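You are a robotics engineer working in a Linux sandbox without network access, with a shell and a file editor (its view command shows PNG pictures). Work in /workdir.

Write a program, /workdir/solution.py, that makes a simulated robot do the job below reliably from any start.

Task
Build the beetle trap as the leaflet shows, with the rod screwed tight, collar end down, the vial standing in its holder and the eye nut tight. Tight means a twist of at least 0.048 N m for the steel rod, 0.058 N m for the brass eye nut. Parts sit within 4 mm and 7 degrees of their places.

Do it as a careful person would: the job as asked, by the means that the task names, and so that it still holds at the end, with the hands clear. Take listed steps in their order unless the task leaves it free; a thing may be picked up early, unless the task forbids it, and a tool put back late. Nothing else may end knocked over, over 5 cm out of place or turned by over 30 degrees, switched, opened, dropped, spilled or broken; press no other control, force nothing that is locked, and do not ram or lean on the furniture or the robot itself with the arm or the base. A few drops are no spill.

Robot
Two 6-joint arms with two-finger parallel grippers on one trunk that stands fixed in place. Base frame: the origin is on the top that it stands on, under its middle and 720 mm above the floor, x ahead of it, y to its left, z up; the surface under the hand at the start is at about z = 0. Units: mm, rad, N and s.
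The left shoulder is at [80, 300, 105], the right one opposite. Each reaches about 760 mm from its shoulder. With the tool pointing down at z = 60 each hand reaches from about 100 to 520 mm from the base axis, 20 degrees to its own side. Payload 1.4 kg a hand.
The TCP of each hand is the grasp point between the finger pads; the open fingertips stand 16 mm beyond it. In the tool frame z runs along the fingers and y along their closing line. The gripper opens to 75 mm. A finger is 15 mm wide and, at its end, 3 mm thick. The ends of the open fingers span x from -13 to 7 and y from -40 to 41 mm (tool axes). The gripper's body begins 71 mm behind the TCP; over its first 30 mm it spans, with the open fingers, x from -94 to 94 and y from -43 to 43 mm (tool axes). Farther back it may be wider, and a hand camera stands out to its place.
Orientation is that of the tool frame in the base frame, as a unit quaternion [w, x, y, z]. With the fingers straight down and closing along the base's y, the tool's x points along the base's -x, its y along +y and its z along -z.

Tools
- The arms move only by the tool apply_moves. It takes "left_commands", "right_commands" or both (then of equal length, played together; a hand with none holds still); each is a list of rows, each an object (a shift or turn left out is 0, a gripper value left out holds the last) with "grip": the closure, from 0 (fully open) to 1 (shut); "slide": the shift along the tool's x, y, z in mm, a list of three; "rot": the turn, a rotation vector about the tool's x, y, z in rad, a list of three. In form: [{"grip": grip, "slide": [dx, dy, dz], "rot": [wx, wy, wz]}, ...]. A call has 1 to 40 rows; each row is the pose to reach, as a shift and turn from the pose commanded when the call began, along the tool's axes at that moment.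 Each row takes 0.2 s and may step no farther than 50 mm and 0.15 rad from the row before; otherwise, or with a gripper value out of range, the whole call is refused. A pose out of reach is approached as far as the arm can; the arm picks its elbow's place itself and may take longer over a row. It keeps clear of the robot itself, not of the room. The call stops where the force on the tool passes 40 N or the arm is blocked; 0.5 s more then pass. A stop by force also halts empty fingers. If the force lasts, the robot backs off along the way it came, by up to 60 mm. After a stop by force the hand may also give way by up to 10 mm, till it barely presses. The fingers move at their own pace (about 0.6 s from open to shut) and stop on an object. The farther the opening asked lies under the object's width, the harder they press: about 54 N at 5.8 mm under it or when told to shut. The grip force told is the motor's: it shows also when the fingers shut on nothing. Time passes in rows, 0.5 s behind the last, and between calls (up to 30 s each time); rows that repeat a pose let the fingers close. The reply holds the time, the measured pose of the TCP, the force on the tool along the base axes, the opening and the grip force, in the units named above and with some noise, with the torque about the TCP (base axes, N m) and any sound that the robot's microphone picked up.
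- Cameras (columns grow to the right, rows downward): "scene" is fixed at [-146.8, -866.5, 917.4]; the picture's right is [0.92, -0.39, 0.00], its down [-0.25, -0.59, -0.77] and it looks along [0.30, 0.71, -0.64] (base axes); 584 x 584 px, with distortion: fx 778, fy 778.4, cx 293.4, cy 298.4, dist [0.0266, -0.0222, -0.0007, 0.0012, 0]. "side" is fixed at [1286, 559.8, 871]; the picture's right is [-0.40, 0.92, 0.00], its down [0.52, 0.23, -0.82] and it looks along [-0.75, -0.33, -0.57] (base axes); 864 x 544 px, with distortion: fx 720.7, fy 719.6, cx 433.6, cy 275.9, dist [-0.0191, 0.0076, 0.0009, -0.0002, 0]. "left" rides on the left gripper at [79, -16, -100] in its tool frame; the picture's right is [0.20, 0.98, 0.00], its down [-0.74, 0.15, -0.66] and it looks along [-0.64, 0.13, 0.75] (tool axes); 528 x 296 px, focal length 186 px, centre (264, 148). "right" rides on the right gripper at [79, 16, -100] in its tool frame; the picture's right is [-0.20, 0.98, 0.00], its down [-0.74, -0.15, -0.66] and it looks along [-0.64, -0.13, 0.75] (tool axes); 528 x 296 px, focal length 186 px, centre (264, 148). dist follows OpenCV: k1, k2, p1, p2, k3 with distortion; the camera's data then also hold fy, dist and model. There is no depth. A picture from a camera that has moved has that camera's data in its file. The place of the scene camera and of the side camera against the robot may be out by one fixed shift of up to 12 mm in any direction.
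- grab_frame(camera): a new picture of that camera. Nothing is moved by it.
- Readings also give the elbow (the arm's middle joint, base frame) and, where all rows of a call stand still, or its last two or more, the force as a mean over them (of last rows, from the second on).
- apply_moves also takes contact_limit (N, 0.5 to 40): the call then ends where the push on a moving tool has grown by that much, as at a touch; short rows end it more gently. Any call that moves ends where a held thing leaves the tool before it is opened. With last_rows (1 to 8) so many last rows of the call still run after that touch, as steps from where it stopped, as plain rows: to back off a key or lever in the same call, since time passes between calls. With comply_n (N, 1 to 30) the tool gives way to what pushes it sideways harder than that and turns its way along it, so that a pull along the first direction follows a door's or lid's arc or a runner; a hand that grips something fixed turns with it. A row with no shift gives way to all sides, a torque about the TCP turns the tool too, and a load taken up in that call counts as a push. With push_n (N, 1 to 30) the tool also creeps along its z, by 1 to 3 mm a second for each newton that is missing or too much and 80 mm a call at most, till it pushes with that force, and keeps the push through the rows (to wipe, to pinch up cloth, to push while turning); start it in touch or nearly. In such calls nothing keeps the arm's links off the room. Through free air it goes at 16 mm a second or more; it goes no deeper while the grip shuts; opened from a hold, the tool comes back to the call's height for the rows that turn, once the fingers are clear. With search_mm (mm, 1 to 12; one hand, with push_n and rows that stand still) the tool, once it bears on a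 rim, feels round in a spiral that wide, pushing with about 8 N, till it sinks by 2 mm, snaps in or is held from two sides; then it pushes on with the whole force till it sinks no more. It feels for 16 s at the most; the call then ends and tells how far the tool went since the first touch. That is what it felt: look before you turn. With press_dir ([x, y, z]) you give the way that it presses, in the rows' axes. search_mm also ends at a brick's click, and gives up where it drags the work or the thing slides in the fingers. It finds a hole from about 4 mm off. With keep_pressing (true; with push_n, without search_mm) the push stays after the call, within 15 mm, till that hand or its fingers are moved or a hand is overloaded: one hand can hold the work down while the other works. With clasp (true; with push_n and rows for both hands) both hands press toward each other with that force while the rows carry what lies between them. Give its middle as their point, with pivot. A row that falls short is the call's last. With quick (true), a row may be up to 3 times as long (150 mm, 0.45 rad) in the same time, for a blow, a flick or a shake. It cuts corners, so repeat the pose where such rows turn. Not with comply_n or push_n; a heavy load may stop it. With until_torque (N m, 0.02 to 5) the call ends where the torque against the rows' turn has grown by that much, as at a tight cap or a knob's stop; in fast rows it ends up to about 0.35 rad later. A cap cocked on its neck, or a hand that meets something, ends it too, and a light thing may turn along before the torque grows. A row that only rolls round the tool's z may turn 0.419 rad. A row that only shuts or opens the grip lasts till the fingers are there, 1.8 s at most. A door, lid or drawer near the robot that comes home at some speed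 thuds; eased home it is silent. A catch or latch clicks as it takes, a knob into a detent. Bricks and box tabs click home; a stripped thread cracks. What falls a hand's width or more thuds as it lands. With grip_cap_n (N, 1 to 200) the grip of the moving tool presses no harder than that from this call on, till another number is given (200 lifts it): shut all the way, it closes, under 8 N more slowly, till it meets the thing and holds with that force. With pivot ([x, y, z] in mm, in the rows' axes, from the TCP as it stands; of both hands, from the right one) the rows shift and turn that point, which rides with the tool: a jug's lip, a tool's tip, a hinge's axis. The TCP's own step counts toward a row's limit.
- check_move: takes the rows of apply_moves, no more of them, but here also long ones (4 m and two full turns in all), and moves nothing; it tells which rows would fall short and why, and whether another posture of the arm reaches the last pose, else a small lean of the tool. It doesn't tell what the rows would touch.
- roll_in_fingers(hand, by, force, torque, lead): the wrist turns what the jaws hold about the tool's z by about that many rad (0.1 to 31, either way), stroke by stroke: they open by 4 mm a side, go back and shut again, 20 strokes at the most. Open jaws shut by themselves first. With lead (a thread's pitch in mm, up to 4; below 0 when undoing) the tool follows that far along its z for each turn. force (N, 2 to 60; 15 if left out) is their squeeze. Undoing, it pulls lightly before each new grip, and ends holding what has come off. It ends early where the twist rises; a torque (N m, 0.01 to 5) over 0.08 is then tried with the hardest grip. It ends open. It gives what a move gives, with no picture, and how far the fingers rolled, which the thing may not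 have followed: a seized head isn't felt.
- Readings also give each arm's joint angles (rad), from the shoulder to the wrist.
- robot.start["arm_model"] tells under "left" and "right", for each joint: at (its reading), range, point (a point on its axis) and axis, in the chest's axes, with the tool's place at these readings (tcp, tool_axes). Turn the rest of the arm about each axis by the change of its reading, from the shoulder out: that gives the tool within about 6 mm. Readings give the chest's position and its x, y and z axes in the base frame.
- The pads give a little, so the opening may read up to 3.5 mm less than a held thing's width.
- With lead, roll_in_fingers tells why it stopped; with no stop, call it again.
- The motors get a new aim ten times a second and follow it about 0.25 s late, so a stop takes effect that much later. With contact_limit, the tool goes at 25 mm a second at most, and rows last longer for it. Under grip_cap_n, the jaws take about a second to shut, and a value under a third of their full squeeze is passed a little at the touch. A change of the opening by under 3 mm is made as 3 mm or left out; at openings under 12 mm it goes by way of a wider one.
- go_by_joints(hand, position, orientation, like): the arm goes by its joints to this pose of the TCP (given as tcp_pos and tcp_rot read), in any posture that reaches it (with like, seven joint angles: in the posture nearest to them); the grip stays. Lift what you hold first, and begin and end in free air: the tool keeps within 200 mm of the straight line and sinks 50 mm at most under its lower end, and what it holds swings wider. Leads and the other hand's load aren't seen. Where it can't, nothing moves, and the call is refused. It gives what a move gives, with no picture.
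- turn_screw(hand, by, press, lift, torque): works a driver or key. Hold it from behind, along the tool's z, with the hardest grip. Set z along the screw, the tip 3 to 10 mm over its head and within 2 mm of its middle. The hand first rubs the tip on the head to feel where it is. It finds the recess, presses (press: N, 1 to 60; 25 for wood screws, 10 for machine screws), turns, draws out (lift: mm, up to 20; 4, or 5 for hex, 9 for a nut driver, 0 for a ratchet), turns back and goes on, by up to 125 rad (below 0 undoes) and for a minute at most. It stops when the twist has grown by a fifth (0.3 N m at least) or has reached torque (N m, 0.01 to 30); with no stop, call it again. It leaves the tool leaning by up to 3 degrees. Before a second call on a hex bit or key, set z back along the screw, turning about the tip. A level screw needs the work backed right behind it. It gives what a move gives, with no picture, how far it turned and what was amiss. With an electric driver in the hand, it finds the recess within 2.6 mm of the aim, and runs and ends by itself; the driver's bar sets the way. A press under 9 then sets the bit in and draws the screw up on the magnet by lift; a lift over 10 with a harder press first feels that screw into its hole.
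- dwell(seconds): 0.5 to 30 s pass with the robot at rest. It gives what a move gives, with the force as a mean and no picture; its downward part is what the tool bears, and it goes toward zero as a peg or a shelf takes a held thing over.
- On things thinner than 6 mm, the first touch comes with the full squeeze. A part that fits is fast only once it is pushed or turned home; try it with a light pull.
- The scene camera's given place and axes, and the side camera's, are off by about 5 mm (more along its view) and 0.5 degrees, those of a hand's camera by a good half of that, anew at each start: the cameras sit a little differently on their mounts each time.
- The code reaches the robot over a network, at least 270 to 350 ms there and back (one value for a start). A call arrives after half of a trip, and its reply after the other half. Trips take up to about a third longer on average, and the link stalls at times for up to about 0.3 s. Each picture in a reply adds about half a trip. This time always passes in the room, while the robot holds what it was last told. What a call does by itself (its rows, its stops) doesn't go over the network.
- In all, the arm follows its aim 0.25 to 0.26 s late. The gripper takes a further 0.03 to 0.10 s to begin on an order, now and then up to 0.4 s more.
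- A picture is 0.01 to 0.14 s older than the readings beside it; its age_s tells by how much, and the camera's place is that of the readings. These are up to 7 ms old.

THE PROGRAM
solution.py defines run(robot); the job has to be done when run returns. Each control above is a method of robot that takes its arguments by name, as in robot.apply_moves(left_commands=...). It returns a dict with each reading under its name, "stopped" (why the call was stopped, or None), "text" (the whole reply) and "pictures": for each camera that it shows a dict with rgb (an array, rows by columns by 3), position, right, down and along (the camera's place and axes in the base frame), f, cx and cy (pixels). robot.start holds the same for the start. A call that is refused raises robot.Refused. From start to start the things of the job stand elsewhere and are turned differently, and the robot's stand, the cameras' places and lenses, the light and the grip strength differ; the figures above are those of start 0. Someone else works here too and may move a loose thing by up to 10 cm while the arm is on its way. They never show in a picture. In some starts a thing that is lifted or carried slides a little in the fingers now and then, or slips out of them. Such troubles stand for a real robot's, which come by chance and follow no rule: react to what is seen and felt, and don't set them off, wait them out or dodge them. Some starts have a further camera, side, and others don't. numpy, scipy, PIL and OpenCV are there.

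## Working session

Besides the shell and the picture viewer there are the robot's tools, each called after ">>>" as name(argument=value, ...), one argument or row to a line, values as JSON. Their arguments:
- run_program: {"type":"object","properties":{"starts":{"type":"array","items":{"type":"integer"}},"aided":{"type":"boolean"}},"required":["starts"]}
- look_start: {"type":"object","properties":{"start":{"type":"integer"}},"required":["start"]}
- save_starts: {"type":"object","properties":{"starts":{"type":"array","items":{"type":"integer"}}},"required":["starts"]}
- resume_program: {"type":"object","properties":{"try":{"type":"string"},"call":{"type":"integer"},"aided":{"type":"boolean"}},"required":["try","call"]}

Start 0 reads:
t: 0.0
left_tcp_pos: [397.7, 296.5, 112.0]
left_tcp_rot: [-0.009, -0.001, 1.0, -0.003]
left_contact_force: [0.1, 0.7, -0.2]
left_wrist_torque: [-0.04, -0.02, -0.03]
left_opening: 75.0
left_grasp_force: 0.1
left_joint angles: [0.007, 0.447, 0.0, 1.332, 1.381, 1.566, 0.009]
left_elbow: [194.0, 299.0, 343.2]
right_tcp_pos: [398.7, -297.1, 118.9]
right_tcp_rot: [-0.016, 0.001, 1.0, 0.002]
right_contact_force: [-0.5, 0.5, -0.3]
right_wrist_torque: [0.0, -0.02, 0.0]
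right_opening: 75.0
right_grasp_force: 0.0
right_joint angles: [0.007, 0.466, 0.0, 1.279, 1.428, 1.567, 0.009]
right_elbow: [198.0, -299.0, 340.9]
chest position: [0.1, 0.0, 104.9]
chest axes: [[1.0, 0.0, 0.0], [0.0, 1.0, 0.0], [0.0, 0.0, 1.0]]
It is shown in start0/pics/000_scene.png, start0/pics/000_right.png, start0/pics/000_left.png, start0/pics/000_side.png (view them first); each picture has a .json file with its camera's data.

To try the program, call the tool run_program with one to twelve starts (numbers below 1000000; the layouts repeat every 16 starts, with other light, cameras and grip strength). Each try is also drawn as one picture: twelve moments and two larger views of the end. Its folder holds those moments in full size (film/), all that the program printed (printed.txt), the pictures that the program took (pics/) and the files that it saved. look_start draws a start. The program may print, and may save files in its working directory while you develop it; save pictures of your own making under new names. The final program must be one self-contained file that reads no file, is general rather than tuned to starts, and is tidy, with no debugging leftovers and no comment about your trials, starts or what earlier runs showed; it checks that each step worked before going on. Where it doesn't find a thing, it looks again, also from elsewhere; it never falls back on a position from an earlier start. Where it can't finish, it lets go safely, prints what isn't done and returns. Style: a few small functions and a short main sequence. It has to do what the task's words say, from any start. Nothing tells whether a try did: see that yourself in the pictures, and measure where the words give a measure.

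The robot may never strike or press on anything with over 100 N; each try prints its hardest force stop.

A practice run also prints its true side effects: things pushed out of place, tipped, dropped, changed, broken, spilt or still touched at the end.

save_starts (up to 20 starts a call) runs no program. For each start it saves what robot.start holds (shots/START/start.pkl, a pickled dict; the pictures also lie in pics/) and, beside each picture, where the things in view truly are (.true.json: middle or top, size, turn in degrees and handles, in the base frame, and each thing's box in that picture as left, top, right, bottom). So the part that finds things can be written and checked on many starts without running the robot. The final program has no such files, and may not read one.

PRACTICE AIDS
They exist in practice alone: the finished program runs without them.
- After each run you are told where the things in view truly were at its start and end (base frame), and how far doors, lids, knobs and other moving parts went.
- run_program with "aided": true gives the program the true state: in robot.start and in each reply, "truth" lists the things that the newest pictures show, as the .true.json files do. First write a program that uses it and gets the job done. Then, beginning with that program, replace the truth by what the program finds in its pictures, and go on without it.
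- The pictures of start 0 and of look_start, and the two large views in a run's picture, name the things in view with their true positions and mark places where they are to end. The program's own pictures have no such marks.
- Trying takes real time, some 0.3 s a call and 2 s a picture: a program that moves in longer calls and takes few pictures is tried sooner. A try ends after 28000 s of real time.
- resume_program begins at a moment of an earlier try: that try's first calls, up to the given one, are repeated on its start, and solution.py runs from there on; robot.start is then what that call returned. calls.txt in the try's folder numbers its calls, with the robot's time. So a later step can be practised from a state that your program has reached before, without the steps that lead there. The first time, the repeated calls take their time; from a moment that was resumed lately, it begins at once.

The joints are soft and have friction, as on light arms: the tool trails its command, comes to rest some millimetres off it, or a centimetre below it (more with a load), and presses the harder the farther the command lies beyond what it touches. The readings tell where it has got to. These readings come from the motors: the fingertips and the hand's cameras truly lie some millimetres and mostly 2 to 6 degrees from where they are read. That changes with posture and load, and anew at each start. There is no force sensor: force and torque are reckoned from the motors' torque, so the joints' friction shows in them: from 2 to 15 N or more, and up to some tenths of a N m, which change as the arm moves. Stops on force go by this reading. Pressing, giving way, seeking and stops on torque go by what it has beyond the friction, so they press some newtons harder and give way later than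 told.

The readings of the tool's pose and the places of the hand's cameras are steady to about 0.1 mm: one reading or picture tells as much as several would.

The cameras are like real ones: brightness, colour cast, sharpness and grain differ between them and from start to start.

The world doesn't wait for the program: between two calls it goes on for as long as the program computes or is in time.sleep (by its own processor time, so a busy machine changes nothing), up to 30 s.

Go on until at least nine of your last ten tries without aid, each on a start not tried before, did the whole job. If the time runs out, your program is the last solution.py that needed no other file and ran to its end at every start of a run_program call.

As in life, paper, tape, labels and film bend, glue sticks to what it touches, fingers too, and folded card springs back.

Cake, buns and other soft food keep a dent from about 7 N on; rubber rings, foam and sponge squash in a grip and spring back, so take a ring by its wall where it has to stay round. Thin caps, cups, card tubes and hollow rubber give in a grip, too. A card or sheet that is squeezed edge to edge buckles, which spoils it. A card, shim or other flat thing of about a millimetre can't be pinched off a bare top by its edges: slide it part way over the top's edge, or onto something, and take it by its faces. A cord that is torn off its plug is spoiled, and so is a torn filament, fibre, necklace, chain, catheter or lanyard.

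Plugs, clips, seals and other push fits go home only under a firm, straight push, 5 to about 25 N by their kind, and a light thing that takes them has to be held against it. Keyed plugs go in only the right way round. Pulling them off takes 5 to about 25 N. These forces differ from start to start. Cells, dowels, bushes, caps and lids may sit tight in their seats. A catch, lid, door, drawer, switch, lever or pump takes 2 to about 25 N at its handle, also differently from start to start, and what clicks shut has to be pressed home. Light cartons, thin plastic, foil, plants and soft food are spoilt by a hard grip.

```bash
cd /workdir; ls -laR . | head -50; cat start0/pics/*.json; nproc; free -g
```

```text
.:
total 16
drwxr-xr-x  4 agent agent 4096 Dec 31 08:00 .
drwxr-xr-x 22 root  root  4096 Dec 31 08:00 ..
drwxr-xr-x  2 agent agent 4096 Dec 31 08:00 pics
drwxr-xr-x  3 agent agent 4096 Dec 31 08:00 start0

./pics:
total 8
drwxr-xr-x 2 agent agent 4096 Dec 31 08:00 .
drwxr-xr-x 4 agent agent 4096 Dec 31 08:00 ..

./start0:
total 12
drwxr-xr-x 3 agent agent 4096 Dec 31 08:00 .
drwxr-xr-x 4 agent agent 4096 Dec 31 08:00 ..
drwxr-xr-x 2 agent agent 4096 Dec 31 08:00 pics

./start0/pics:
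total 1684
drwxr-xr-x 2 agent agent   4096 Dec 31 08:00 .
drwxr-xr-x 3 agent agent   4096 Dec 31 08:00 ..
-rw-r--r-- 1 agent agent    196 Jan  1  1970 000_left.json
-rw-r--r-- 1 agent agent 227130 Jan  1  1970 000_left.png
-rw-r--r-- 1 agent agent    197 Jan  1  1970 000_right.json
-rw-r--r-- 1 agent agent 228033 Jan  1  1970 000_right.png
-rw-r--r-- 1 agent agent    275 Jan  1  1970 000_scene.json
-rw-r--r-- 1 agent agent 551824 Jan  1  1970 000_scene.png
-rw-r--r-- 1 agent agent    275 Jan  1  1970 000_side.json
-rw-r--r-- 1 agent agent 684932 Jan  1  1970 000_side.png
{"position": [320.5, 279.8, 213.8], "right": [-0.2049, 0.9788, -0.0013], "down": [0.7493, 0.1578, 0.6431], "along": [0.6297, 0.1309, -0.7657], "f": 186.4, "cx": 264.0, "cy": 148.0, "age_s": 0.071}{"position": [323.5, -281.3, 221.3], "right": [0.2048, 0.9788, -0.0032], "down": [0.7582, -0.1566, 0.633], "along": [0.6191, -0.1321, -0.7742], "f": 186.4, "cx": 264.0, "cy": 148.0, "age_s": 0.078}{"position": [-146.8, -866.5, 917.4], "right": [0.9207, -0.3902, 0.0], "down": [-0.2493, -0.5882, -0.7694], "along": [0.3002, 0.7084, -0.6388], "f": 778.0, "cx": 293.4, "cy": 298.4, "fy": 778.4, "dist": [0.0266, -0.0222, -0.0007, 0.0012, 0], "model": "radial", "age_s": 0.07}{"position": [1286.0, 559.8, 871.0], "right": [-0.4007, 0.9162, 0.0], "down": [0.5243, 0.2293, -0.8201], "along": [-0.7514, -0.3286, -0.5722], "f": 720.7, "cx": 433.6, "cy": 275.9, "fy": 719.6, "dist": [-0.0191, 0.0076, 0.0009, -0.0002, 0], "model": "radial", "age_s": 0.103}2
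               total        used        free      shared  buff/cache   available
Mem:               3           0           3           0           0           3
Swap:              0           0           0
```

View /workdir/start0/pics/000_scene.png

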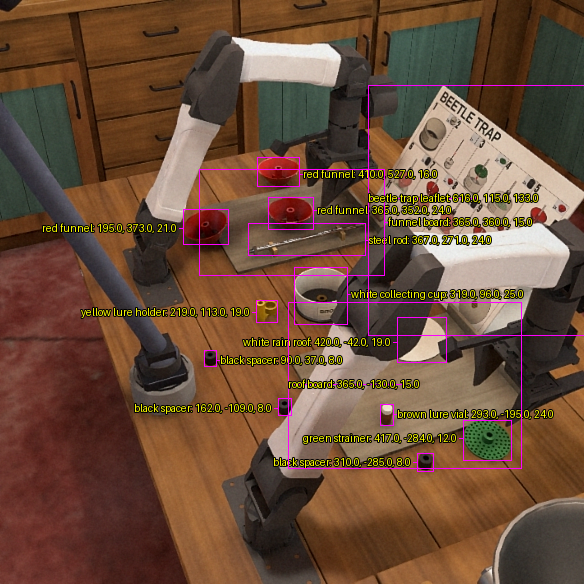

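View /workdir/start0/pics/000_side.png

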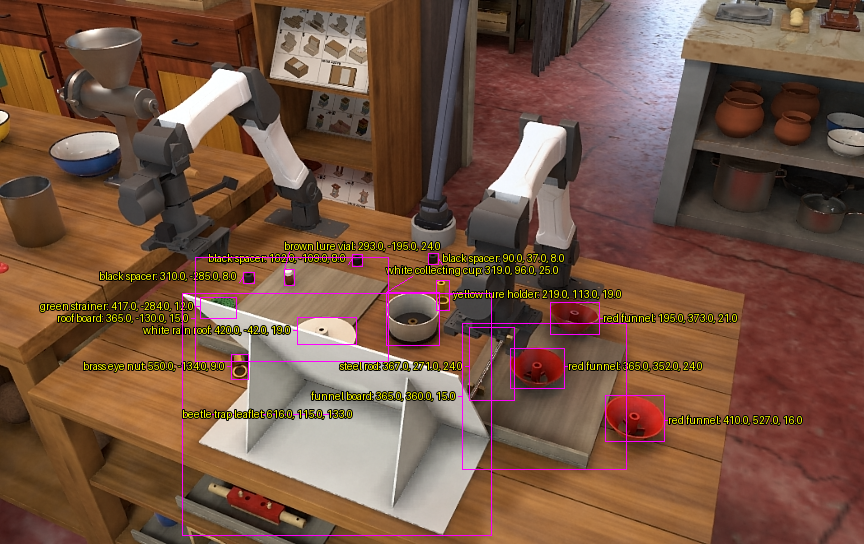

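View /workdir/start0/pics/000_left.png

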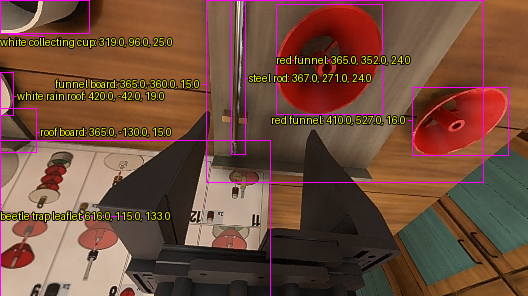

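View /workdir/start0/pics/000_right.png

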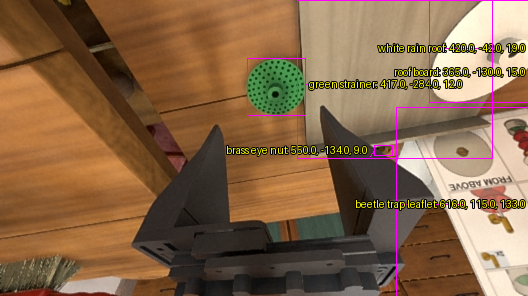

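>>> save_starts(
  starts=[0,1,2,3,4,5,6,7,8,9,10,11,12,13,14,15],
)

```text
shots/0: start.pkl, pics/000_scene.true.json, pics/000_right.true.json, pics/000_left.true.json, pics/000_side.true.json
shots/1: start.pkl, pics/000_scene.true.json, pics/000_right.true.json, pics/000_left.true.json, pics/000_side.true.json
shots/2: start.pkl, pics/000_scene.true.json, pics/000_right.true.json, pics/000_left.true.json, pics/000_side.true.json
shots/3: start.pkl, pics/000_scene.true.json, pics/000_right.true.json, pics/000_left.true.json, pics/000_side.true.json
shots/4: start.pkl, pics/000_scene.true.json, pics/000_right.true.json, pics/000_left.true.json, pics/000_side.true.json
shots/5: start.pkl, pics/000_scene.true.json, pics/000_right.true.json, pics/000_left.true.json, pics/000_side.true.json
shots/6: start.pkl, pics/000_scene.true.json, pics/000_right.true.json, pics/000_left.true.json, pics/000_side.true.json
shots/7: start.pkl, pics/000_scene.true.json, pics/000_right.true.json, pics/000_left.true.json, pics/000_side.true.json
shots/8: start.pkl, pics/000_scene.true.json, pics/000_right.true.json, pics/000_left.true.json, pics/000_side.true.json
shots/9: start.pkl, pics/000_scene.true.json, pics/000_right.true.json, pics/000_left.true.json, pics/000_side.true.json
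shots/10: start.pkl, pics/000_scene.true.json, pics/000_right.true.json, pics/000_left.true.json, pics/000_side.true.json
shots/11: start.pkl, pics/000_scene.true.json, pics/000_right.true.json, pics/000_left.true.json, pics/000_side.true.json
shots/12: start.pkl, pics/000_scene.true.json, pics/000_right.true.json, pics/000_left.true.json, pics/000_side.true.json
shots/13: start.pkl, pics/000_scene.true.json, pics/000_right.true.json, pics/000_left.true.json, pics/000_side.true.json
shots/14: start.pkl, pics/000_scene.true.json, pics/000_right.true.json, pics/000_left.true.json, pics/000_side.true.json
shots/15: start.pkl, pics/000_scene.true.json, pics/000_right.true.json, pics/000_left.true.json, pics/000_side.true.json
```

```bash
cd /workdir; ls shots/0 shots/0/pics; cat shots/0/pics/000_scene.true.json; echo; cat shots/0/pics/000_side.true.json; python3 -c "
import pickle
d=pickle.load(open('shots/0/start.pkl','rb'))
for k,v in d.items():
    if k!='pictures': print(k,v)
for k,v in d['pictures'].items(): print(k,{a:(b if a!='rgb' else b.shape) for a,b in v.items()})
"; python3 -V; pip list 2>/dev/null
```

```text
shots/0:
pics
start.pkl

shots/0/pics:
000_left.json
000_left.png
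000_left.true.json
000_right.json
000_right.png
000_right.true.json
000_scene.json
000_scene.png
000_scene.true.json
000_side.json
000_side.png
000_side.true.json
{"time_s": 0.0, "things": [{"name": "white collecting cup", "centre": [319.0, 96.0, 25.0], "size": [102.0, 102.0, 50.0], "yaw": -5.0, "tilt": 0, "foot_top_z": [0.0, 50.0], "box": [294, 267, 347, 324]}, {"name": "green strainer", "centre": [417.0, -284.0, 12.0], "size": [70.0, 67.0, 15.0], "yaw": -86.0, "tilt": 7, "foot_top_z": [0.0, 23.0], "box": [463, 420, 511, 460]}, {"name": "black spacer", "centre": [162.0, -109.0, 8.0], "size": [20.0, 17.0, 16.0], "yaw": -149.0, "tilt": 0, "foot_top_z": [0.0, 16.0], "box": [278, 398, 291, 415]}, {"name": "red funnel", "centre": [195.0, 373.0, 21.0], "size": [94.0, 90.0, 32.0], "yaw": -144.0, "tilt": 13, "foot_top_z": [-9.0, 51.0], "box": [183, 209, 228, 244]}, {"name": "black spacer", "centre": [90.0, 37.0, 8.0], "size": [20.0, 17.0, 16.0], "yaw": -151.0, "tilt": 0, "foot_top_z": [0.0, 16.0], "box": [204, 350, 216, 366]}, {"name": "red funnel", "centre": [365.0, 352.0, 24.0], "size": [94.0, 90.0, 32.0], "yaw": -90.0, "tilt": 0, "foot_top_z": [8.0, 40.0], "box": [268, 197, 313, 229]}, {"name": "black spacer", "centre": [310.0, -285.0, 8.0], "size": [20.0, 17.0, 16.0], "yaw": 102.0, "tilt": 0, "foot_top_z": [0.0, 16.0], "box": [417, 453, 433, 471]}, {"name": "red funnel", "centre": [410.0, 527.0, 16.0], "size": [94.0, 90.0, 32.0], "yaw": 107.0, "tilt": 0, "foot_top_z": [0.0, 32.0], "box": [257, 157, 299, 186]}, {"name": "yellow lure holder", "centre": [219.0, 113.0, 19.0], "size": [48.0, 26.0, 38.0], "yaw": 29.0, "tilt": 0, "foot_top_z": [0.0, 38.0], "box": [256, 300, 277, 322]}, {"name": "brown lure vial", "centre": [293.0, -195.0, 24.0], "size": [18.0, 18.0, 31.0], "yaw":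 61.0, "tilt": 0, "foot_top_z": [8.0, 39.0], "box": [380, 404, 393, 425]}, {"name": "white rain roof", "centre": [420.0, -42.0, 19.0], "size": [126.0, 120.0, 22.0], "yaw": -176.0, "tilt": 0, "foot_top_z": [8.0, 30.0], "box": [397, 317, 446, 362]}, {"name": "steel rod", "centre": [367.0, 271.0, 24.0], "size": [18.0, 18.0, 248.0], "yaw": -90.0, "tilt": 90, "foot_top_z": [13.0, 35.0], "box": [248, 223, 365, 255]}, {"name": "brass eye nut", "centre": [550.0, -134.0, 9.0], "size": [28.0, 24.0, 43.0], "yaw": 132.0, "tilt": 107, "foot_top_z": [-9.0, 27.0]}, {"name": "funnel board", "centre": [365.0, 360.0, 15.0], "size": [240.0, 310.0, 30.0], "yaw": -90.0, "tilt": 0, "foot_top_z": [0.0, 30.0], "box": [199, 169, 384, 275]}, {"name": "roof board", "centre": [365.0, -130.0, 15.0], "size": [240.0, 310.0, 30.0], "yaw": -90.0, "tilt": 0, "foot_top_z": [0.0, 30.0], "box": [288, 302, 521, 468]}, {"name": "beetle trap leaflet", "centre": [616.0, 115.0, 133.0], "size": [420.0, 193.0, 265.0], "yaw": -90.0, "tilt": 0, "foot_top_z": [0.0, 265.0], "box": [368, 85, 587, 335]}]}
{"time_s": 0.0, "things": [{"name": "white collecting cup", "centre": [319.0, 96.0, 25.0], "size": [102.0, 102.0, 50.0], "yaw": -5.0, "tilt": 0, "foot_top_z": [0.0, 50.0], "box": [386, 292, 439, 345]}, {"name": "green strainer", "centre": [417.0, -284.0, 12.0], "size": [70.0, 67.0, 15.0], "yaw": -86.0, "tilt": 7, "foot_top_z": [0.0, 23.0], "box": [200, 297, 236, 318]}, {"name": "black spacer", "centre": [162.0, -109.0, 8.0], "size": [20.0, 17.0, 16.0], "yaw": -149.0, "tilt": 0, "foot_top_z": [0.0, 16.0], "box": [352, 254, 362, 266]}, {"name": "red funnel", "centre": [195.0, 373.0, 21.0], "size": [94.0, 90.0, 32.0], "yaw": -144.0, "tilt": 13, "foot_top_z": [-9.0, 51.0], "box": [550, 302, 599, 334]}, {"name": "black spacer",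 "centre": [90.0, 37.0, 8.0], "size": [20.0, 17.0, 16.0], "yaw": -151.0, "tilt": 0, "foot_top_z": [0.0, 16.0], "box": [428, 253, 438, 264]}, {"name": "red funnel", "centre": [365.0, 352.0, 24.0], "size": [94.0, 90.0, 32.0], "yaw": -90.0, "tilt": 0, "foot_top_z": [8.0, 40.0], "box": [510, 348, 564, 388]}, {"name": "black spacer", "centre": [310.0, -285.0, 8.0], "size": [20.0, 17.0, 16.0], "yaw": 102.0, "tilt": 0, "foot_top_z": [0.0, 16.0], "box": [243, 272, 254, 283]}, {"name": "red funnel", "centre": [410.0, 527.0, 16.0], "size": [94.0, 90.0, 32.0], "yaw": 107.0, "tilt": 0, "foot_top_z": [0.0, 32.0], "box": [605, 395, 664, 441]}, {"name": "yellow lure holder", "centre": [219.0, 113.0, 19.0], "size": [48.0, 26.0, 38.0], "yaw": 29.0, "tilt": 0, "foot_top_z": [0.0, 38.0], "box": [436, 280, 449, 310]}, {"name": "brown lure vial", "centre": [293.0, -195.0, 24.0], "size": [18.0, 18.0, 31.0], "yaw": 61.0, "tilt": 0, "foot_top_z": [8.0, 39.0], "box": [284, 269, 294, 285]}, {"name": "white rain roof", "centre": [420.0, -42.0, 19.0], "size": [126.0, 120.0, 22.0], "yaw": -176.0, "tilt": 0, "foot_top_z": [8.0, 30.0], "box": [297, 317, 356, 344]}, {"name": "steel rod", "centre": [367.0, 271.0, 24.0], "size": [18.0, 18.0, 248.0], "yaw": -90.0, "tilt": 90, "foot_top_z": [13.0, 35.0], "box": [469, 327, 514, 400]}, {"name": "brass eye nut", "centre": [550.0, -134.0, 9.0], "size": [28.0, 24.0, 43.0], "yaw": 132.0, "tilt": 107, "foot_top_z": [-9.0, 27.0], "box": [231, 354, 248, 379]}, {"name": "funnel board", "centre": [365.0, 360.0, 15.0], "size": [240.0, 310.0, 30.0], "yaw": -90.0, "tilt": 0, "foot_top_z": [0.0, 30.0], "box": [462, 323, 626, 469]}, {"name": "roof board", "centre": [365.0, -130.0, 15.0], "size": [240.0, 310.0, 30.0], "yaw": -90.0, "tilt": 0, "foot_top_z": [0.0, 30.0], "box":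 [195, 257, 388, 361]}, {"name": "beetle trap leaflet", "centre": [616.0, 115.0, 133.0], "size": [420.0, 193.0, 265.0], "yaw": -90.0, "tilt": 0, "foot_top_z": [0.0, 265.0], "box": [182, 293, 491, 535]}]}stopped None
text t: 0.0
left_tcp_pos: [397.7, 296.5, 112.0]
left_tcp_rot: [-0.009, -0.001, 1.0, -0.003]
left_contact_force: [0.1, 0.7, -0.2]
left_wrist_torque: [-0.04, -0.02, -0.03]
left_opening: 75.0
left_grasp_force: 0.1
left_joint angles: [0.007, 0.447, 0.0, 1.332, 1.381, 1.566, 0.009]
left_elbow: [194.0, 299.0, 343.2]
right_tcp_pos: [398.7, -297.1, 118.9]
right_tcp_rot: [-0.016, 0.001, 1.0, 0.002]
right_contact_force: [-0.5, 0.5, -0.3]
right_wrist_torque: [0.0, -0.02, 0.0]
right_opening: 75.0
right_grasp_force: 0.0
right_joint angles: [0.007, 0.466, 0.0, 1.279, 1.428, 1.567, 0.009]
right_elbow: [198.0, -299.0, 340.9]
chest position: [0.1, 0.0, 104.9]
chest axes: [[1.0, 0.0, 0.0], [0.0, 1.0, 0.0], [0.0, 0.0, 1.0]]
t 0.0
left_tcp_pos [397.7, 296.5, 112.0]
left_tcp_rot [-0.009, -0.001, 1.0, -0.003]
left_contact_force [0.1, 0.7, -0.2]
left_wrist_torque [-0.04, -0.02, -0.03]
left_opening 75.0
left_grasp_force 0.1
left_joint angles [0.007, 0.447, 0.0, 1.332, 1.381, 1.566, 0.009]
left_elbow [194.0, 299.0, 343.2]
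right_tcp_pos [398.7, -297.1, 118.9]
right_tcp_rot [-0.016, 0.001, 1.0, 0.002]
right_contact_force [-0.5, 0.5, -0.3]
right_wrist_torque [0.0, -0.02, 0.0]
right_opening 75.0
right_grasp_force 0.0
right_joint angles [0.007, 0.466, 0.0, 1.279, 1.428, 1.567, 0.009]
right_elbow [198.0, -299.0, 340.9]
chest position [0.1, 0.0, 104.9]
chest axes [[1.0, 0.0, 0.0], [0.0, 1.0, 0.0], [0.0, 0.0, 1.0]]
arm_model {'left': {'at': [0.00681, 0.44593, 0.0, 1.33221, 1.38108, 1.56573, 0.0082], 'range': [[-2.58309, 3.01942], [-1.53589, 2.05949], [0.0, 0.0], [0.03491, 3.05433], [-1.53589, 1.53589], [0.03491, 3.10669], [-2.05949, 2.05949]], 'point': [[60.0, 300.0, -40.9], [80.0, 299.8, 0.0], [80.0, 299.8, 0.0], [193.9, 299.1, 238.2], [446.0, 297.4, 246.5], [484.2, 297.1, 171.8], [444.0, 297.2, 137.2]], 'axis': [[0.0, 0.0, -1.0], [0.0067, 1.0, 0.0], [0.0, 0.0, 0.0], [0.0067, 1.0, 0.0], [0.0067, 1.0, 0.0], [0.9998, -0.0067, -0.0177], [0.0177, 0.0049, 0.9998]], 'slides': [False, False, False, False, False, False, False], 'tcp': [397.7, 296.5, 7.0], 'tool_axes': [[-0.9998, -0.0014, 0.0177], [-0.0015, 1.0, -0.0048], [-0.0177, -0.0049, -0.9998]]}, 'right': {'at': [0.00611, 0.46548, 0.0, 1.27915, 1.42838, 1.56748, 0.00873], 'range': [[-2.58309, 3.01942], [-1.53589, 2.05949], [0.0, 0.0], [0.03491, 3.05433], [-1.53589, 1.53589], [0.03491, 3.10669], [-2.05949, 2.05949]], 'point': [[60.0, -300.0, -40.9], [80.0, -299.9, 0.0], [80.0, -299.9, 0.0], [198.5, -299.1, 235.9], [450.2, -297.6, 252.7], [487.3, -297.4, 177.5], [446.7, -297.5, 143.4]], 'axis': [[0.0, 0.0, 1.0], [-0.0061, 1.0, 0.0], [0.0, 0.0, 0.0], [-0.0061, 1.0, 0.0], [-0.0061, 1.0, 0.0], [-0.9995, -0.0061, 0.0315], [-0.0315, 0.0031, -0.9995]], 'slides': [False, False, False, False, False, False, False], 'tcp': [398.6, -297.0, 13.9], 'tool_axes': [[-0.9995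, 0.0026, 0.0315], [0.0027, 1.0, 0.003], [-0.0315, 0.0031, -0.9995]]}}
scene {'position': array([-146.8, -866.5,  917.4]), 'right': array([ 0.9207, -0.3902,  0.    ]), 'down': array([-0.2493, -0.5882, -0.7694]), 'along': array([ 0.3002,  0.7084, -0.6388]), 'f': 778.0, 'cx': 293.4, 'cy': 298.4, 'fy': 778.4, 'dist': array([ 0.0266, -0.0222, -0.0007,  0.0012,  0.    ]), 'model': 'radial', 'age_s': 0.07, 'rgb': (584, 584, 3)}
right {'position': array([ 323.5, -281.3,  221.3]), 'right': array([ 0.2048,  0.9788, -0.0032]), 'down': array([ 0.7582, -0.1566,  0.633 ]), 'along': array([ 0.6191, -0.1321, -0.7742]), 'f': 186.4, 'cx': 264.0, 'cy': 148.0, 'age_s': 0.078, 'rgb': (296, 528, 3)}
left {'position': array([320.5, 279.8, 213.8]), 'right': array([-0.2049,  0.9788, -0.0013]), 'down': array([0.7493, 0.1578, 0.6431]), 'along': array([ 0.6297,  0.1309, -0.7657]), 'f': 186.4, 'cx': 264.0, 'cy': 148.0, 'age_s': 0.071, 'rgb': (296, 528, 3)}
side {'position': array([1286. ,  559.8,  871. ]), 'right': array([-0.4007,  0.9162,  0.    ]), 'down': array([ 0.5243,  0.2293, -0.8201]), 'along': array([-0.7514, -0.3286, -0.5722]), 'f': 720.7, 'cx': 433.6, 'cy': 275.9, 'fy': 719.6, 'dist': array([-0.0191,  0.0076,  0.0009, -0.0002,  0.    ]), 'model': 'radial', 'age_s': 0.103, 'rgb': (544, 864, 3)}
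Python 3.13.15
```

View /workdir/shots/0/pics/000_scene.png

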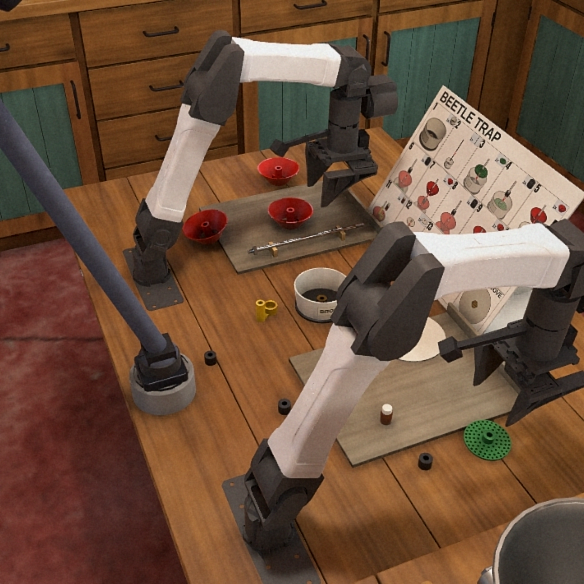

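```bash
cd /workdir; cat > tab.py <<'E'
import json,glob,pickle,sys
def truth(s):
    T={}
    for f in sorted(glob.glob(f'shots/{s}/pics/*.true.json')):
        for t in json.load(open(f))['things']:
            T[(t['name'],tuple(t['centre']))]=t
    return [T[k] for k in sorted(T)]
if __name__=='__main__':
  for s in range(16):
    d=pickle.load(open(f'shots/{s}/start.pkl','rb'))
    print('==',s,list(d['pictures']),d['left_tcp_pos'],d['right_tcp_pos'],d['pictures']['scene']['position'],d['pictures']['scene']['rgb'].shape,d['pictures']['scene']['f'],d['pictures']['left']['f'],d['pictures']['left']['rgb'].shape)
    print('; '.join('%s %d,%d,%d y%d t%d'%(t['name'].split()[-1] if 'board' not in t['name'] else t['name'],*t['centre'],t['yaw'],t['tilt']) for t in truth(s)))
E
python3 tab.py
python3 -c "
from PIL import Image
for k in range(2):
  W=Image.new('RGB',(4*500,2*500))
  for i in range(8):
    im=Image.open(f'shots/{k*8+i}/pics/000_scene.png'); im.thumbnail((500,500)); W.paste(im,(i%4*500,i//4*500))
  W.save(f'pics/all{k}.png')
"; python3 -c "import cv2,scipy,numpy;print(cv2.__version__,scipy.__version__,numpy.__version__)"; python3 -c "import mujoco"; python3 -c "import torch"; python3 -c "import matplotlib"; which gcc g++ cc
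```

```text
== 0 ['scene', 'right', 'left', 'side'] [397.7, 296.5, 112.0] [398.7, -297.1, 118.9] [-146.8 -866.5  917.4] (584, 584, 3) 778.0 186.4 (296, 528, 3)
leaflet 616,115,133 y-90 t0; spacer 90,37,8 y-151 t0; spacer 162,-109,8 y-149 t0; spacer 310,-285,8 y102 t0; nut 550,-134,9 y132 t107; vial 293,-195,24 y61 t0; funnel board 365,360,15 y-90 t0; strainer 417,-284,12 y-86 t7; funnel 195,373,21 y-144 t13; funnel 365,352,24 y-90 t0; funnel 410,527,16 y107 t0; roof board 365,-130,15 y-90 t0; rod 367,271,24 y-90 t90; cup 319,96,25 y-5 t0; roof 420,-42,19 y-176 t0; holder 219,113,19 y29 t0
== 1 ['scene', 'right', 'left', 'side'] [398.2, 295.8, 112.0] [399.1, -296.6, 118.9] [-283.9 -571.6 1268.8] (584, 584, 3) 738.2 186.4 (296, 528, 3)
leaflet 616,15,133 y-90 t0; spacer 223,-345,16 y66 t0; spacer 243,-95,8 y-92 t0; spacer 374,-77,8 y-56 t0; nut 486,-37,9 y161 t107; vial 261,-379,16 y85 t0; funnel board 365,260,15 y-90 t0; strainer 123,-45,8 y21 t0; funnel 194,405,16 y-119 t0; funnel 365,252,24 y-90 t0; funnel 448,393,21 y-102 t14; roof board 365,-230,15 y-90 t0; rod 367,171,24 y-90 t90; cup 360,29,25 y40 t0; roof 427,-278,19 y179 t0; holder 526,-397,19 y-46 t0
== 2 ['scene', 'right', 'left', 'side'] [395.4, 296.8, 110.9] [400.1, -296.7, 116.3] [ -41.9 -508.1  874.6] (584, 584, 3) 531.0 186.4 (296, 528, 3)
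leaflet 616,65,133 y-90 t0; spacer 286,-86,16 y142 t0; spacer 287,-130,16 y-30 t0; spacer 302,-330,8 y91 t0; nut 481,-10,9 y-169 t107; vial 267,-281,24 y-34 t0; funnel board 365,310,15 y-90 t0; strainer 113,-106,8 y-84 t0; funnel 237,371,24 y-132 t0; funnel 365,302,24 y-90 t0; funnel 434,423,24 y109 t0; roof board 365,-180,15 y-90 t0; rod 367,221,24 y-90 t90; cup 296,97,25 y-54 t0; roof 430,-135,19 y-90 t0; holder 500,-316,24 y-96 t13
== 3 ['scene', 'right', 'left', 'side'] [397.2, 296.0, 112.2] [398.4, -296.7, 118.9] [ 761.2 -345.6  929.9] (584, 584, 3) 486.8 186.4 (296, 528, 3)
leaflet 616,-185,133 y-90 t0; spacer 232,-132,8 y-74 t0; spacer 252,-569,8 y85 t0; spacer 290,-312,16 y-175 t0; nut 192,-577,9 y-112 t107; vial 292,-544,24 y-164 t0; funnel board 365,60,15 y-90 t0; strainer 305,-409,16 y-41 t0; funnel 194,110,21 y-105 t13; funnel 336,62,24 y47 t0; funnel 442,239,16 y151 t0; roof board 365,-430,15 y-90 t0; rod 367,-29,24 y-90 t90; cup 367,-166,25 y-82 t0; roof 430,-385,19 y-90 t0; holder 456,-519,27 y-75 t0
== 4 ['scene', 'right', 'left', 'side'] [400.0, 296.4, 104.4] [399.3, -299.6, 124.6] [-315.7 -450.   780.6] (584, 584, 3) 569.9 186.4 (296, 528, 3)
leaflet 616,115,133 y-90 t0; spacer 231,-188,16 y-32 t0; spacer 249,37,8 y-148 t0; spacer 302,28,8 y-28 t0; nut 394,-182,17 y115 t107; vial 296,-201,24 y-47 t0; funnel board 365,360,15 y-90 t0; strainer 142,-3,8 y-61 t0; funnel 149,191,16 y86 t0; funnel 315,384,24 y105 t0; funnel 507,551,16 y14 t0; roof board 365,-130,15 y-90 t0; rod 367,271,24 y-90 t90; cup 294,119,25 y-177 t0; roof 414,-19,19 y179 t0; holder 517,-280,19 y-122 t0
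== 5 ['scene', 'right', 'left', 'side'] [392.5, 296.5, 113.1] [398.9, -296.5, 118.9] [-145.9 -667.4 1130.2] (584, 584, 3) 788.1 186.4 (296, 528, 3)
leaflet 616,65,133 y-90 t0; spacer 149,-347,8 y-41 t0; spacer 190,-228,9 y-89 t90; spacer 248,-295,16 y81 t0; nut 195,-54,12 y145 t90; vial 256,-333,16 y18 t0; funnel board 365,310,15 y-90 t0; strainer 238,114,8 y41 t0; funnel 199,362,22 y-77 t15; funnel 341,466,16 y-158 t0; funnel 407,297,24 y171 t0; roof board 365,-180,15 y-90 t0; rod 367,221,24 y-90 t90; cup 390,62,25 y-79 t0; roof 430,-135,19 y-90 t0; holder 335,-280,27 y108 t0
== 6 ['scene', 'right', 'left', 'side'] [396.4, 296.3, 112.1] [399.1, -296.3, 118.9] [-336.8 -892.8  997.6] (584, 584, 3) 754.1 186.4 (296, 528, 3)
leaflet 616,15,133 y-90 t0; spacer 219,-139,16 y61 t0; spacer 230,-76,8 y106 t0; spacer 232,-291,16 y168 t0; nut 227,-251,17 y55 t107; vial 285,-386,9 y2 t90; funnel board 365,260,15 y-90 t0; strainer 377,-409,8 y153 t0; funnel 130,78,16 y86 t0; funnel 318,289,24 y6 t0; funnel 465,446,16 y49 t0; roof board 365,-230,15 y-90 t0; rod 367,171,24 y-90 t90; cup 329,25,25 y124 t0; roof 430,-185,19 y-90 t0; holder 154,-383,19 y-70 t0
== 7 ['scene', 'right', 'left', 'side'] [397.1, 296.1, 110.8] [398.5, -296.0, 117.2] [-501.  -717.3 1069.8] (584, 584, 3) 717.7 186.4 (296, 528, 3)
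leaflet 616,15,133 y-90 t0; spacer 256,-378,8 y-44 t0; spacer 408,-341,16 y173 t0; spacer 506,-406,8 y-98 t0; nut 491,-268,17 y143 t107; vial 293,-295,24 y-166 t0; funnel board 365,260,15 y-90 t0; strainer 145,-396,8 y48 t0; funnel 127,140,16 y122 t0; funnel 365,252,24 y-90 t0; funnel 467,375,24 y-96 t0; roof board 365,-230,15 y-90 t0; rod 367,171,24 y-90 t90; cup 323,13,25 y99 t0; roof 437,-145,19 y84 t0; holder 193,-111,23 y132 t14
== 8 ['scene', 'right', 'left', 'side'] [397.9, 296.1, 113.6] [396.4, -296.2, 120.7] [ -23.6 -904.7  483.7] (584, 584, 3) 614.8 186.4 (296, 528, 3)
leaflet 616,-85,133 y-90 t0; spacer 214,-115,8 y-169 t0; spacer 294,-484,8 y166 t0; spacer 387,-400,16 y-94 t0; nut 304,-369,17 y-23 t107; vial 228,-481,16 y29 t0; funnel board 365,160,15 y-90 t0; strainer 141,-473,8 y168 t0; funnel 199,185,22 y164 t16; funnel 405,161,24 y-94 t0; funnel 421,359,16 y61 t0; roof board 365,-330,15 y-90 t0; rod 367,71,24 y-90 t90; cup 373,-102,25 y52 t0; roof 443,-287,19 y-90 t0; holder 137,-229,19 y179 t0
== 9 ['scene', 'right', 'left', 'side'] [399.0, 295.8, 111.7] [187.6, -630.3, 117.7] [-246.9  326.7  790.7] (584, 584, 3) 571.6 186.4 (296, 528, 3)
4.12.0 1.16.1 2.3.5Traceback (most recent call last):
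  File "/workdir/tab.py", line 12, in <module>
    print('; '.join('%s %d,%d,%d y%d t%d'%(t['name'].split()[-1] if 'board' not in t['name'] else t['name'],*t['centre'],t['yaw'],t['tilt']) for t in truth(s)))
          ~~~~~~~~~^^^^^^^^^^^^^^^^^^^^^^^^^^^^^^^^^^^^^^^^^^^^^^^^^^^^^^^^^^^^^^^^^^^^^^^^^^^^^^^^^^^^^^^^^^^^^^^^^^^^^^^^^^^^^^^^^^^^^^^^^^^^^^^^^^^^^^^^^^^^
  File "/workdir/tab.py", line 12, in <genexpr>
    print('; '.join('%s %d,%d,%d y%d t%d'%(t['name'].split()[-1] if 'board' not in t['name'] else t['name'],*t['centre'],t['yaw'],t['tilt']) for t in truth(s)))
                                                                                                                         ~^^^^^^^
KeyError: 'yaw'
Traceback (most recent call last):
  File "<string>", line 1, in <module>
    import torch
ModuleNotFoundError: No module named 'torch'
Traceback (most recent call last):
  File "<string>", line 1, in <module>
    import matplotlib
ModuleNotFoundError: No module named 'matplotlib'
which: no gcc in (/usr/local/sbin:/usr/local/bin:/usr/sbin:/usr/bin:/sbin:/bin)
which: no g++ in (/usr/local/sbin:/usr/local/bin:/usr/sbin:/usr/bin:/sbin:/bin)
which: no cc in (/usr/local/sbin:/usr/local/bin:/usr/sbin:/usr/bin:/sbin:/bin)
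```

View /workdir/pics/all0.png

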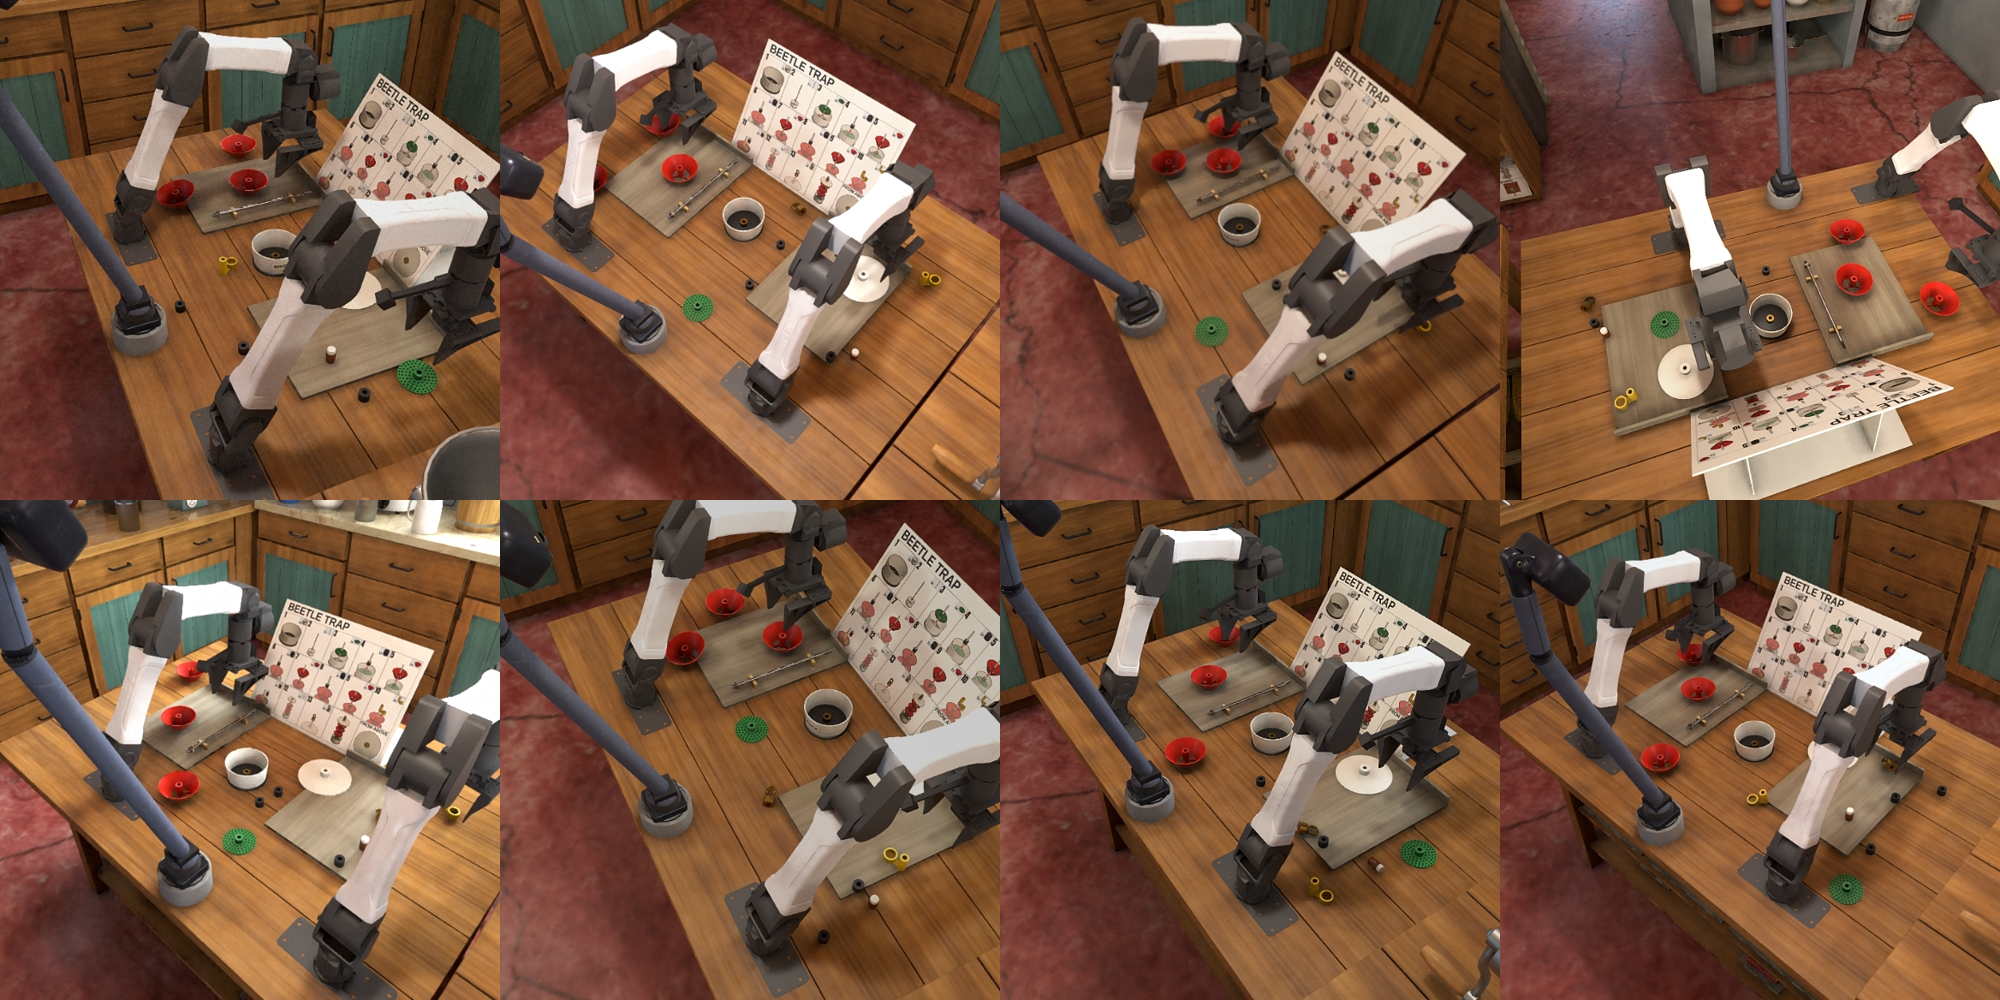

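```bash
cd /workdir; sed -i "s/t\['yaw'\],t\['tilt'\]/t.get('yaw',999),t.get('tilt',999)/" tab.py; python3 tab.py | tail -14; cat shots/9/pics/000_scene.true.json | head -c 1500
```

```text
== 9 ['scene', 'right', 'left', 'side'] [399.0, 295.8, 111.7] [187.6, -630.3, 117.7] [-246.9  326.7  790.7] (584, 584, 3) 571.6 186.4 (296, 528, 3)
spacer 243,-525,16 y-90 t0; spacer 276,-262,8 y149 t0; spacer 585,-432,8 y-18 t0; nut 368,-617,9 y92 t107; vial 314,-549,24 y101 t0; crank 160,-879,185 y999 t999; funnel board 365,60,15 y-90 t0; strainer 394,-532,16 y148 t0; funnel 194,182,21 y-27 t13; funnel 329,107,24 y-88 t0; funnel 445,197,21 y0 t13; roof board 365,-430,15 y-90 t0; rod 367,-29,24 y-90 t90; cup 329,-158,25 y-60 t0; roof 430,-385,19 y-90 t0; holder 75,-511,19 y108 t0
== 10 ['scene', 'right', 'left', 'side'] [397.6, 296.5, 116.2] [395.4, -296.0, 123.7] [936.8 440.1 628.7] (584, 584, 3) 507.4 186.4 (296, 528, 3)
leaflet 616,115,133 y-90 t0; spacer 232,81,8 y-150 t0; spacer 260,-328,8 y146 t0; spacer 266,-225,16 y-94 t0; nut 425,-304,9 y79 t107; vial 278,-189,24 y0 t0; funnel board 365,360,15 y-90 t0; strainer 76,-86,8 y-172 t0; funnel 211,412,24 y-36 t0; funnel 365,352,24 y-90 t0; funnel 460,422,24 y-90 t0; roof board 365,-130,15 y-90 t0; rod 367,271,24 y-90 t90; cup 382,87,25 y-107 t0; roof 430,-85,19 y-90 t0; holder 159,-105,19 y-50 t0
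== 11 ['scene', 'right', 'left', 'side'] [397.8, 295.9, 117.3] [394.7, -296.3, 124.1] [-301.1 -532.9  630. ] (584, 584, 3) 606.4 186.4 (296, 528, 3)
leaflet 616,115,133 y-90 t0; spacer 268,-241,16 y148 t0; spacer 391,56,8 y59 t0; spacer 426,-235,16 y-136 t0; nut 195,-124,9 y176 t107; vial 314,-280,16 y31 t0; funnel board 365,360,15 y-90 t0; strainer 303,-78,16 y151 t0; funnel 267,422,24 y-90 t0; funnel 365,352,24 y-90 t0; funnel 377,471,24 y92 t0; roof board 365,-130,15 y-90 t0; rod 367,271,24 y-90 t90; cup 333,159,25 y100 t0; roof 430,-85,19 y-90 t0; holder 410,-360,19 y-156 t0
== 12 ['scene', 'right', 'left', 'side'] [394.0, 296.1, 115.3] [398.9, -296.2, 118.9] [-251.2 -762.9 1082.1] (584, 584, 3) 788.1 186.4 (296, 528, 3)
leaflet 616,115,133 y-90 t0; spacer 176,43,8 y-50 t0; spacer 243,-225,16 y-90 t0; spacer 247,61,8 y-76 t0; nut 318,-305,9 y-15 t107; vial 284,-218,24 y-55 t0; funnel board 365,360,15 y-90 t0; strainer 191,-338,8 y116 t0; funnel 157,174,16 y-8 t0; funnel 344,395,24 y14 t0; funnel 483,504,20 y-84 t10; roof board 365,-130,15 y-90 t0; rod 367,271,24 y-90 t90; cup 363,127,25 y171 t0; roof 430,-85,19 y-90 t0; holder 480,-237,27 y147 t0
== 13 ['scene', 'right', 'left', 'side'] [397.7, 296.4, 112.4] [398.0, -296.9, 119.0] [ 400.  -925.5  340.2] (584, 584, 3) 548.8 186.4 (296, 528, 3)
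leaflet 616,15,133 y-90 t0; spacer 285,-287,16 y-74 t0; spacer 460,-39,8 y-115 t0; spacer 471,-282,16 y159 t0; nut 215,-50,9 y-147 t107; vial 227,-379,16 y164 t0; funnel board 365,260,15 y-90 t0; strainer 379,-401,8 y-71 t0; funnel 130,110,16 y123 t0; funnel 357,415,16 y-28 t0; funnel 365,252,24 y-90 t0; roof board 365,-230,15 y-90 t0; rod 367,171,24 y-90 t90; cup 356,26,25 y133 t0; roof 440,-177,19 y-178 t0; holder 296,-118,27 y169 t0
== 14 ['scene', 'right', 'left', 'side'] [399.8, 296.7, 109.8] [398.6, -296.2, 119.2] [-266.8 -468.   846.9] (584, 584, 3) 543.5 186.4 (296, 528, 3)
leaflet 616,15,133 y-90 t0; spacer 233,-383,8 y155 t0; spacer 354,-419,8 y-43 t0; spacer 449,-37,8 y115 t0; nut 157,-173,9 y20 t107; vial 263,-318,24 y140 t0; funnel board 365,260,15 y-90 t0; strainer 186,-47,8 y107 t0; funnel 130,130,16 y-4 t0; funnel 380,393,21 y103 t14; funnel 395,260,24 y-84 t0; roof board 365,-230,15 y-90 t0; rod 367,171,24 y-90 t90; cup 319,1,25 y143 t0; roof 430,-185,19 y-90 t0; holder 407,-323,27 y-71 t0
== 15 ['scene', 'right', 'left', 'side'] [397.0, 296.3, 112.5] [399.0, -297.0, 118.6] [-250.9 -424.2  863.1] (584, 584, 3) 658.5 186.4 (296, 528, 3)
leaflet 616,65,133 y-90 t0; spacer 181,5,8 y118 t0; spacer 243,-275,16 y-90 t0; spacer 413,-295,16 y-72 t0; nut 273,-202,17 y46 t107; vial 294,-330,16 y-22 t0; funnel board 365,310,15 y-90 t0; strainer 309,-102,16 y-175 t0; funnel 198,385,21 y-161 t15; funnel 365,302,24 y-90 t0; funnel 457,483,16 y136 t0; roof board 365,-180,15 y-90 t0; rod 367,221,24 y-90 t90; cup 300,54,25 y88 t0; roof 430,-135,19 y-90 t0; holder 309,-396,19 y-139 t0
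{"time_s": 0.0, "things": [{"name": "white collecting cup", "centre": [329.0, -158.0, 25.0], "size": [102.0, 102.0, 50.0], "yaw": -60.0, "tilt": 0, "foot_top_z": [0.0, 50.0], "box": [231, 264, 285, 319]}, {"name": "green strainer", "centre": [394.0, -532.0, 16.0], "size": [70.0, 67.0, 15.0], "yaw": 148.0, "tilt": 0, "foot_top_z": [8.0, 23.0], "box": [345, 189, 376, 209]}, {"name": "black spacer", "centre": [276.0, -262.0, 8.0], "size": [20.0, 17.0, 16.0], "yaw": 149.0, "tilt": 0, "foot_top_z": [0.0, 16.0], "box": [312, 278, 322, 291]}, {"name": "red funnel", "centre": [194.0, 182.0, 21.0], "size": [94.0, 90.0, 32.0], "yaw": -27.0, "tilt": 13, "foot_top_z": [-8.0, 50.0], "box": [117, 422, 183, 485]}, {"name": "black spacer", "centre": [585.0, -432.0, 8.0], "size": [20.0, 17.0, 16.0], "yaw": -18.0, "tilt": 0, "foot_top_z": [0.0, 16.0], "box": [270, 177, 275, 188]}, {"name": "red funnel", "centre": [329.0, 107.0, 24.0], "size": [94.0, 90.0, 32.0], "yaw": -88.0, "tilt": 0, "foot_top_z": [8.0, 40.0], "box": [110, 345, 167, 390]}, {"name": "black spacer", "centre": [243.0, -525.0, 16.0], "size": [20.0, 17.0, 16.0], "yaw": -90.0, "tilt": 0, "foot_top_z": [8.0, 24.0], "box": [408, 222, 419, 234]}, {"name": "red funnel", "centre": [445.0, 197.0, 21.0], "size": [94.0, 90.0, 32.0], "yaw": 0.0, "tilt": 13, "foot_top_z": [-5.0, 46.0], "box": [38, 337, 77, 386]}, {"name": "yellow lure holder", "centre": [75.0, -511.0, 19.0], "size": [48.0, 26.0, 38.0], "yaw": 108.0, "tilt": 0, "foot_top_z"
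```

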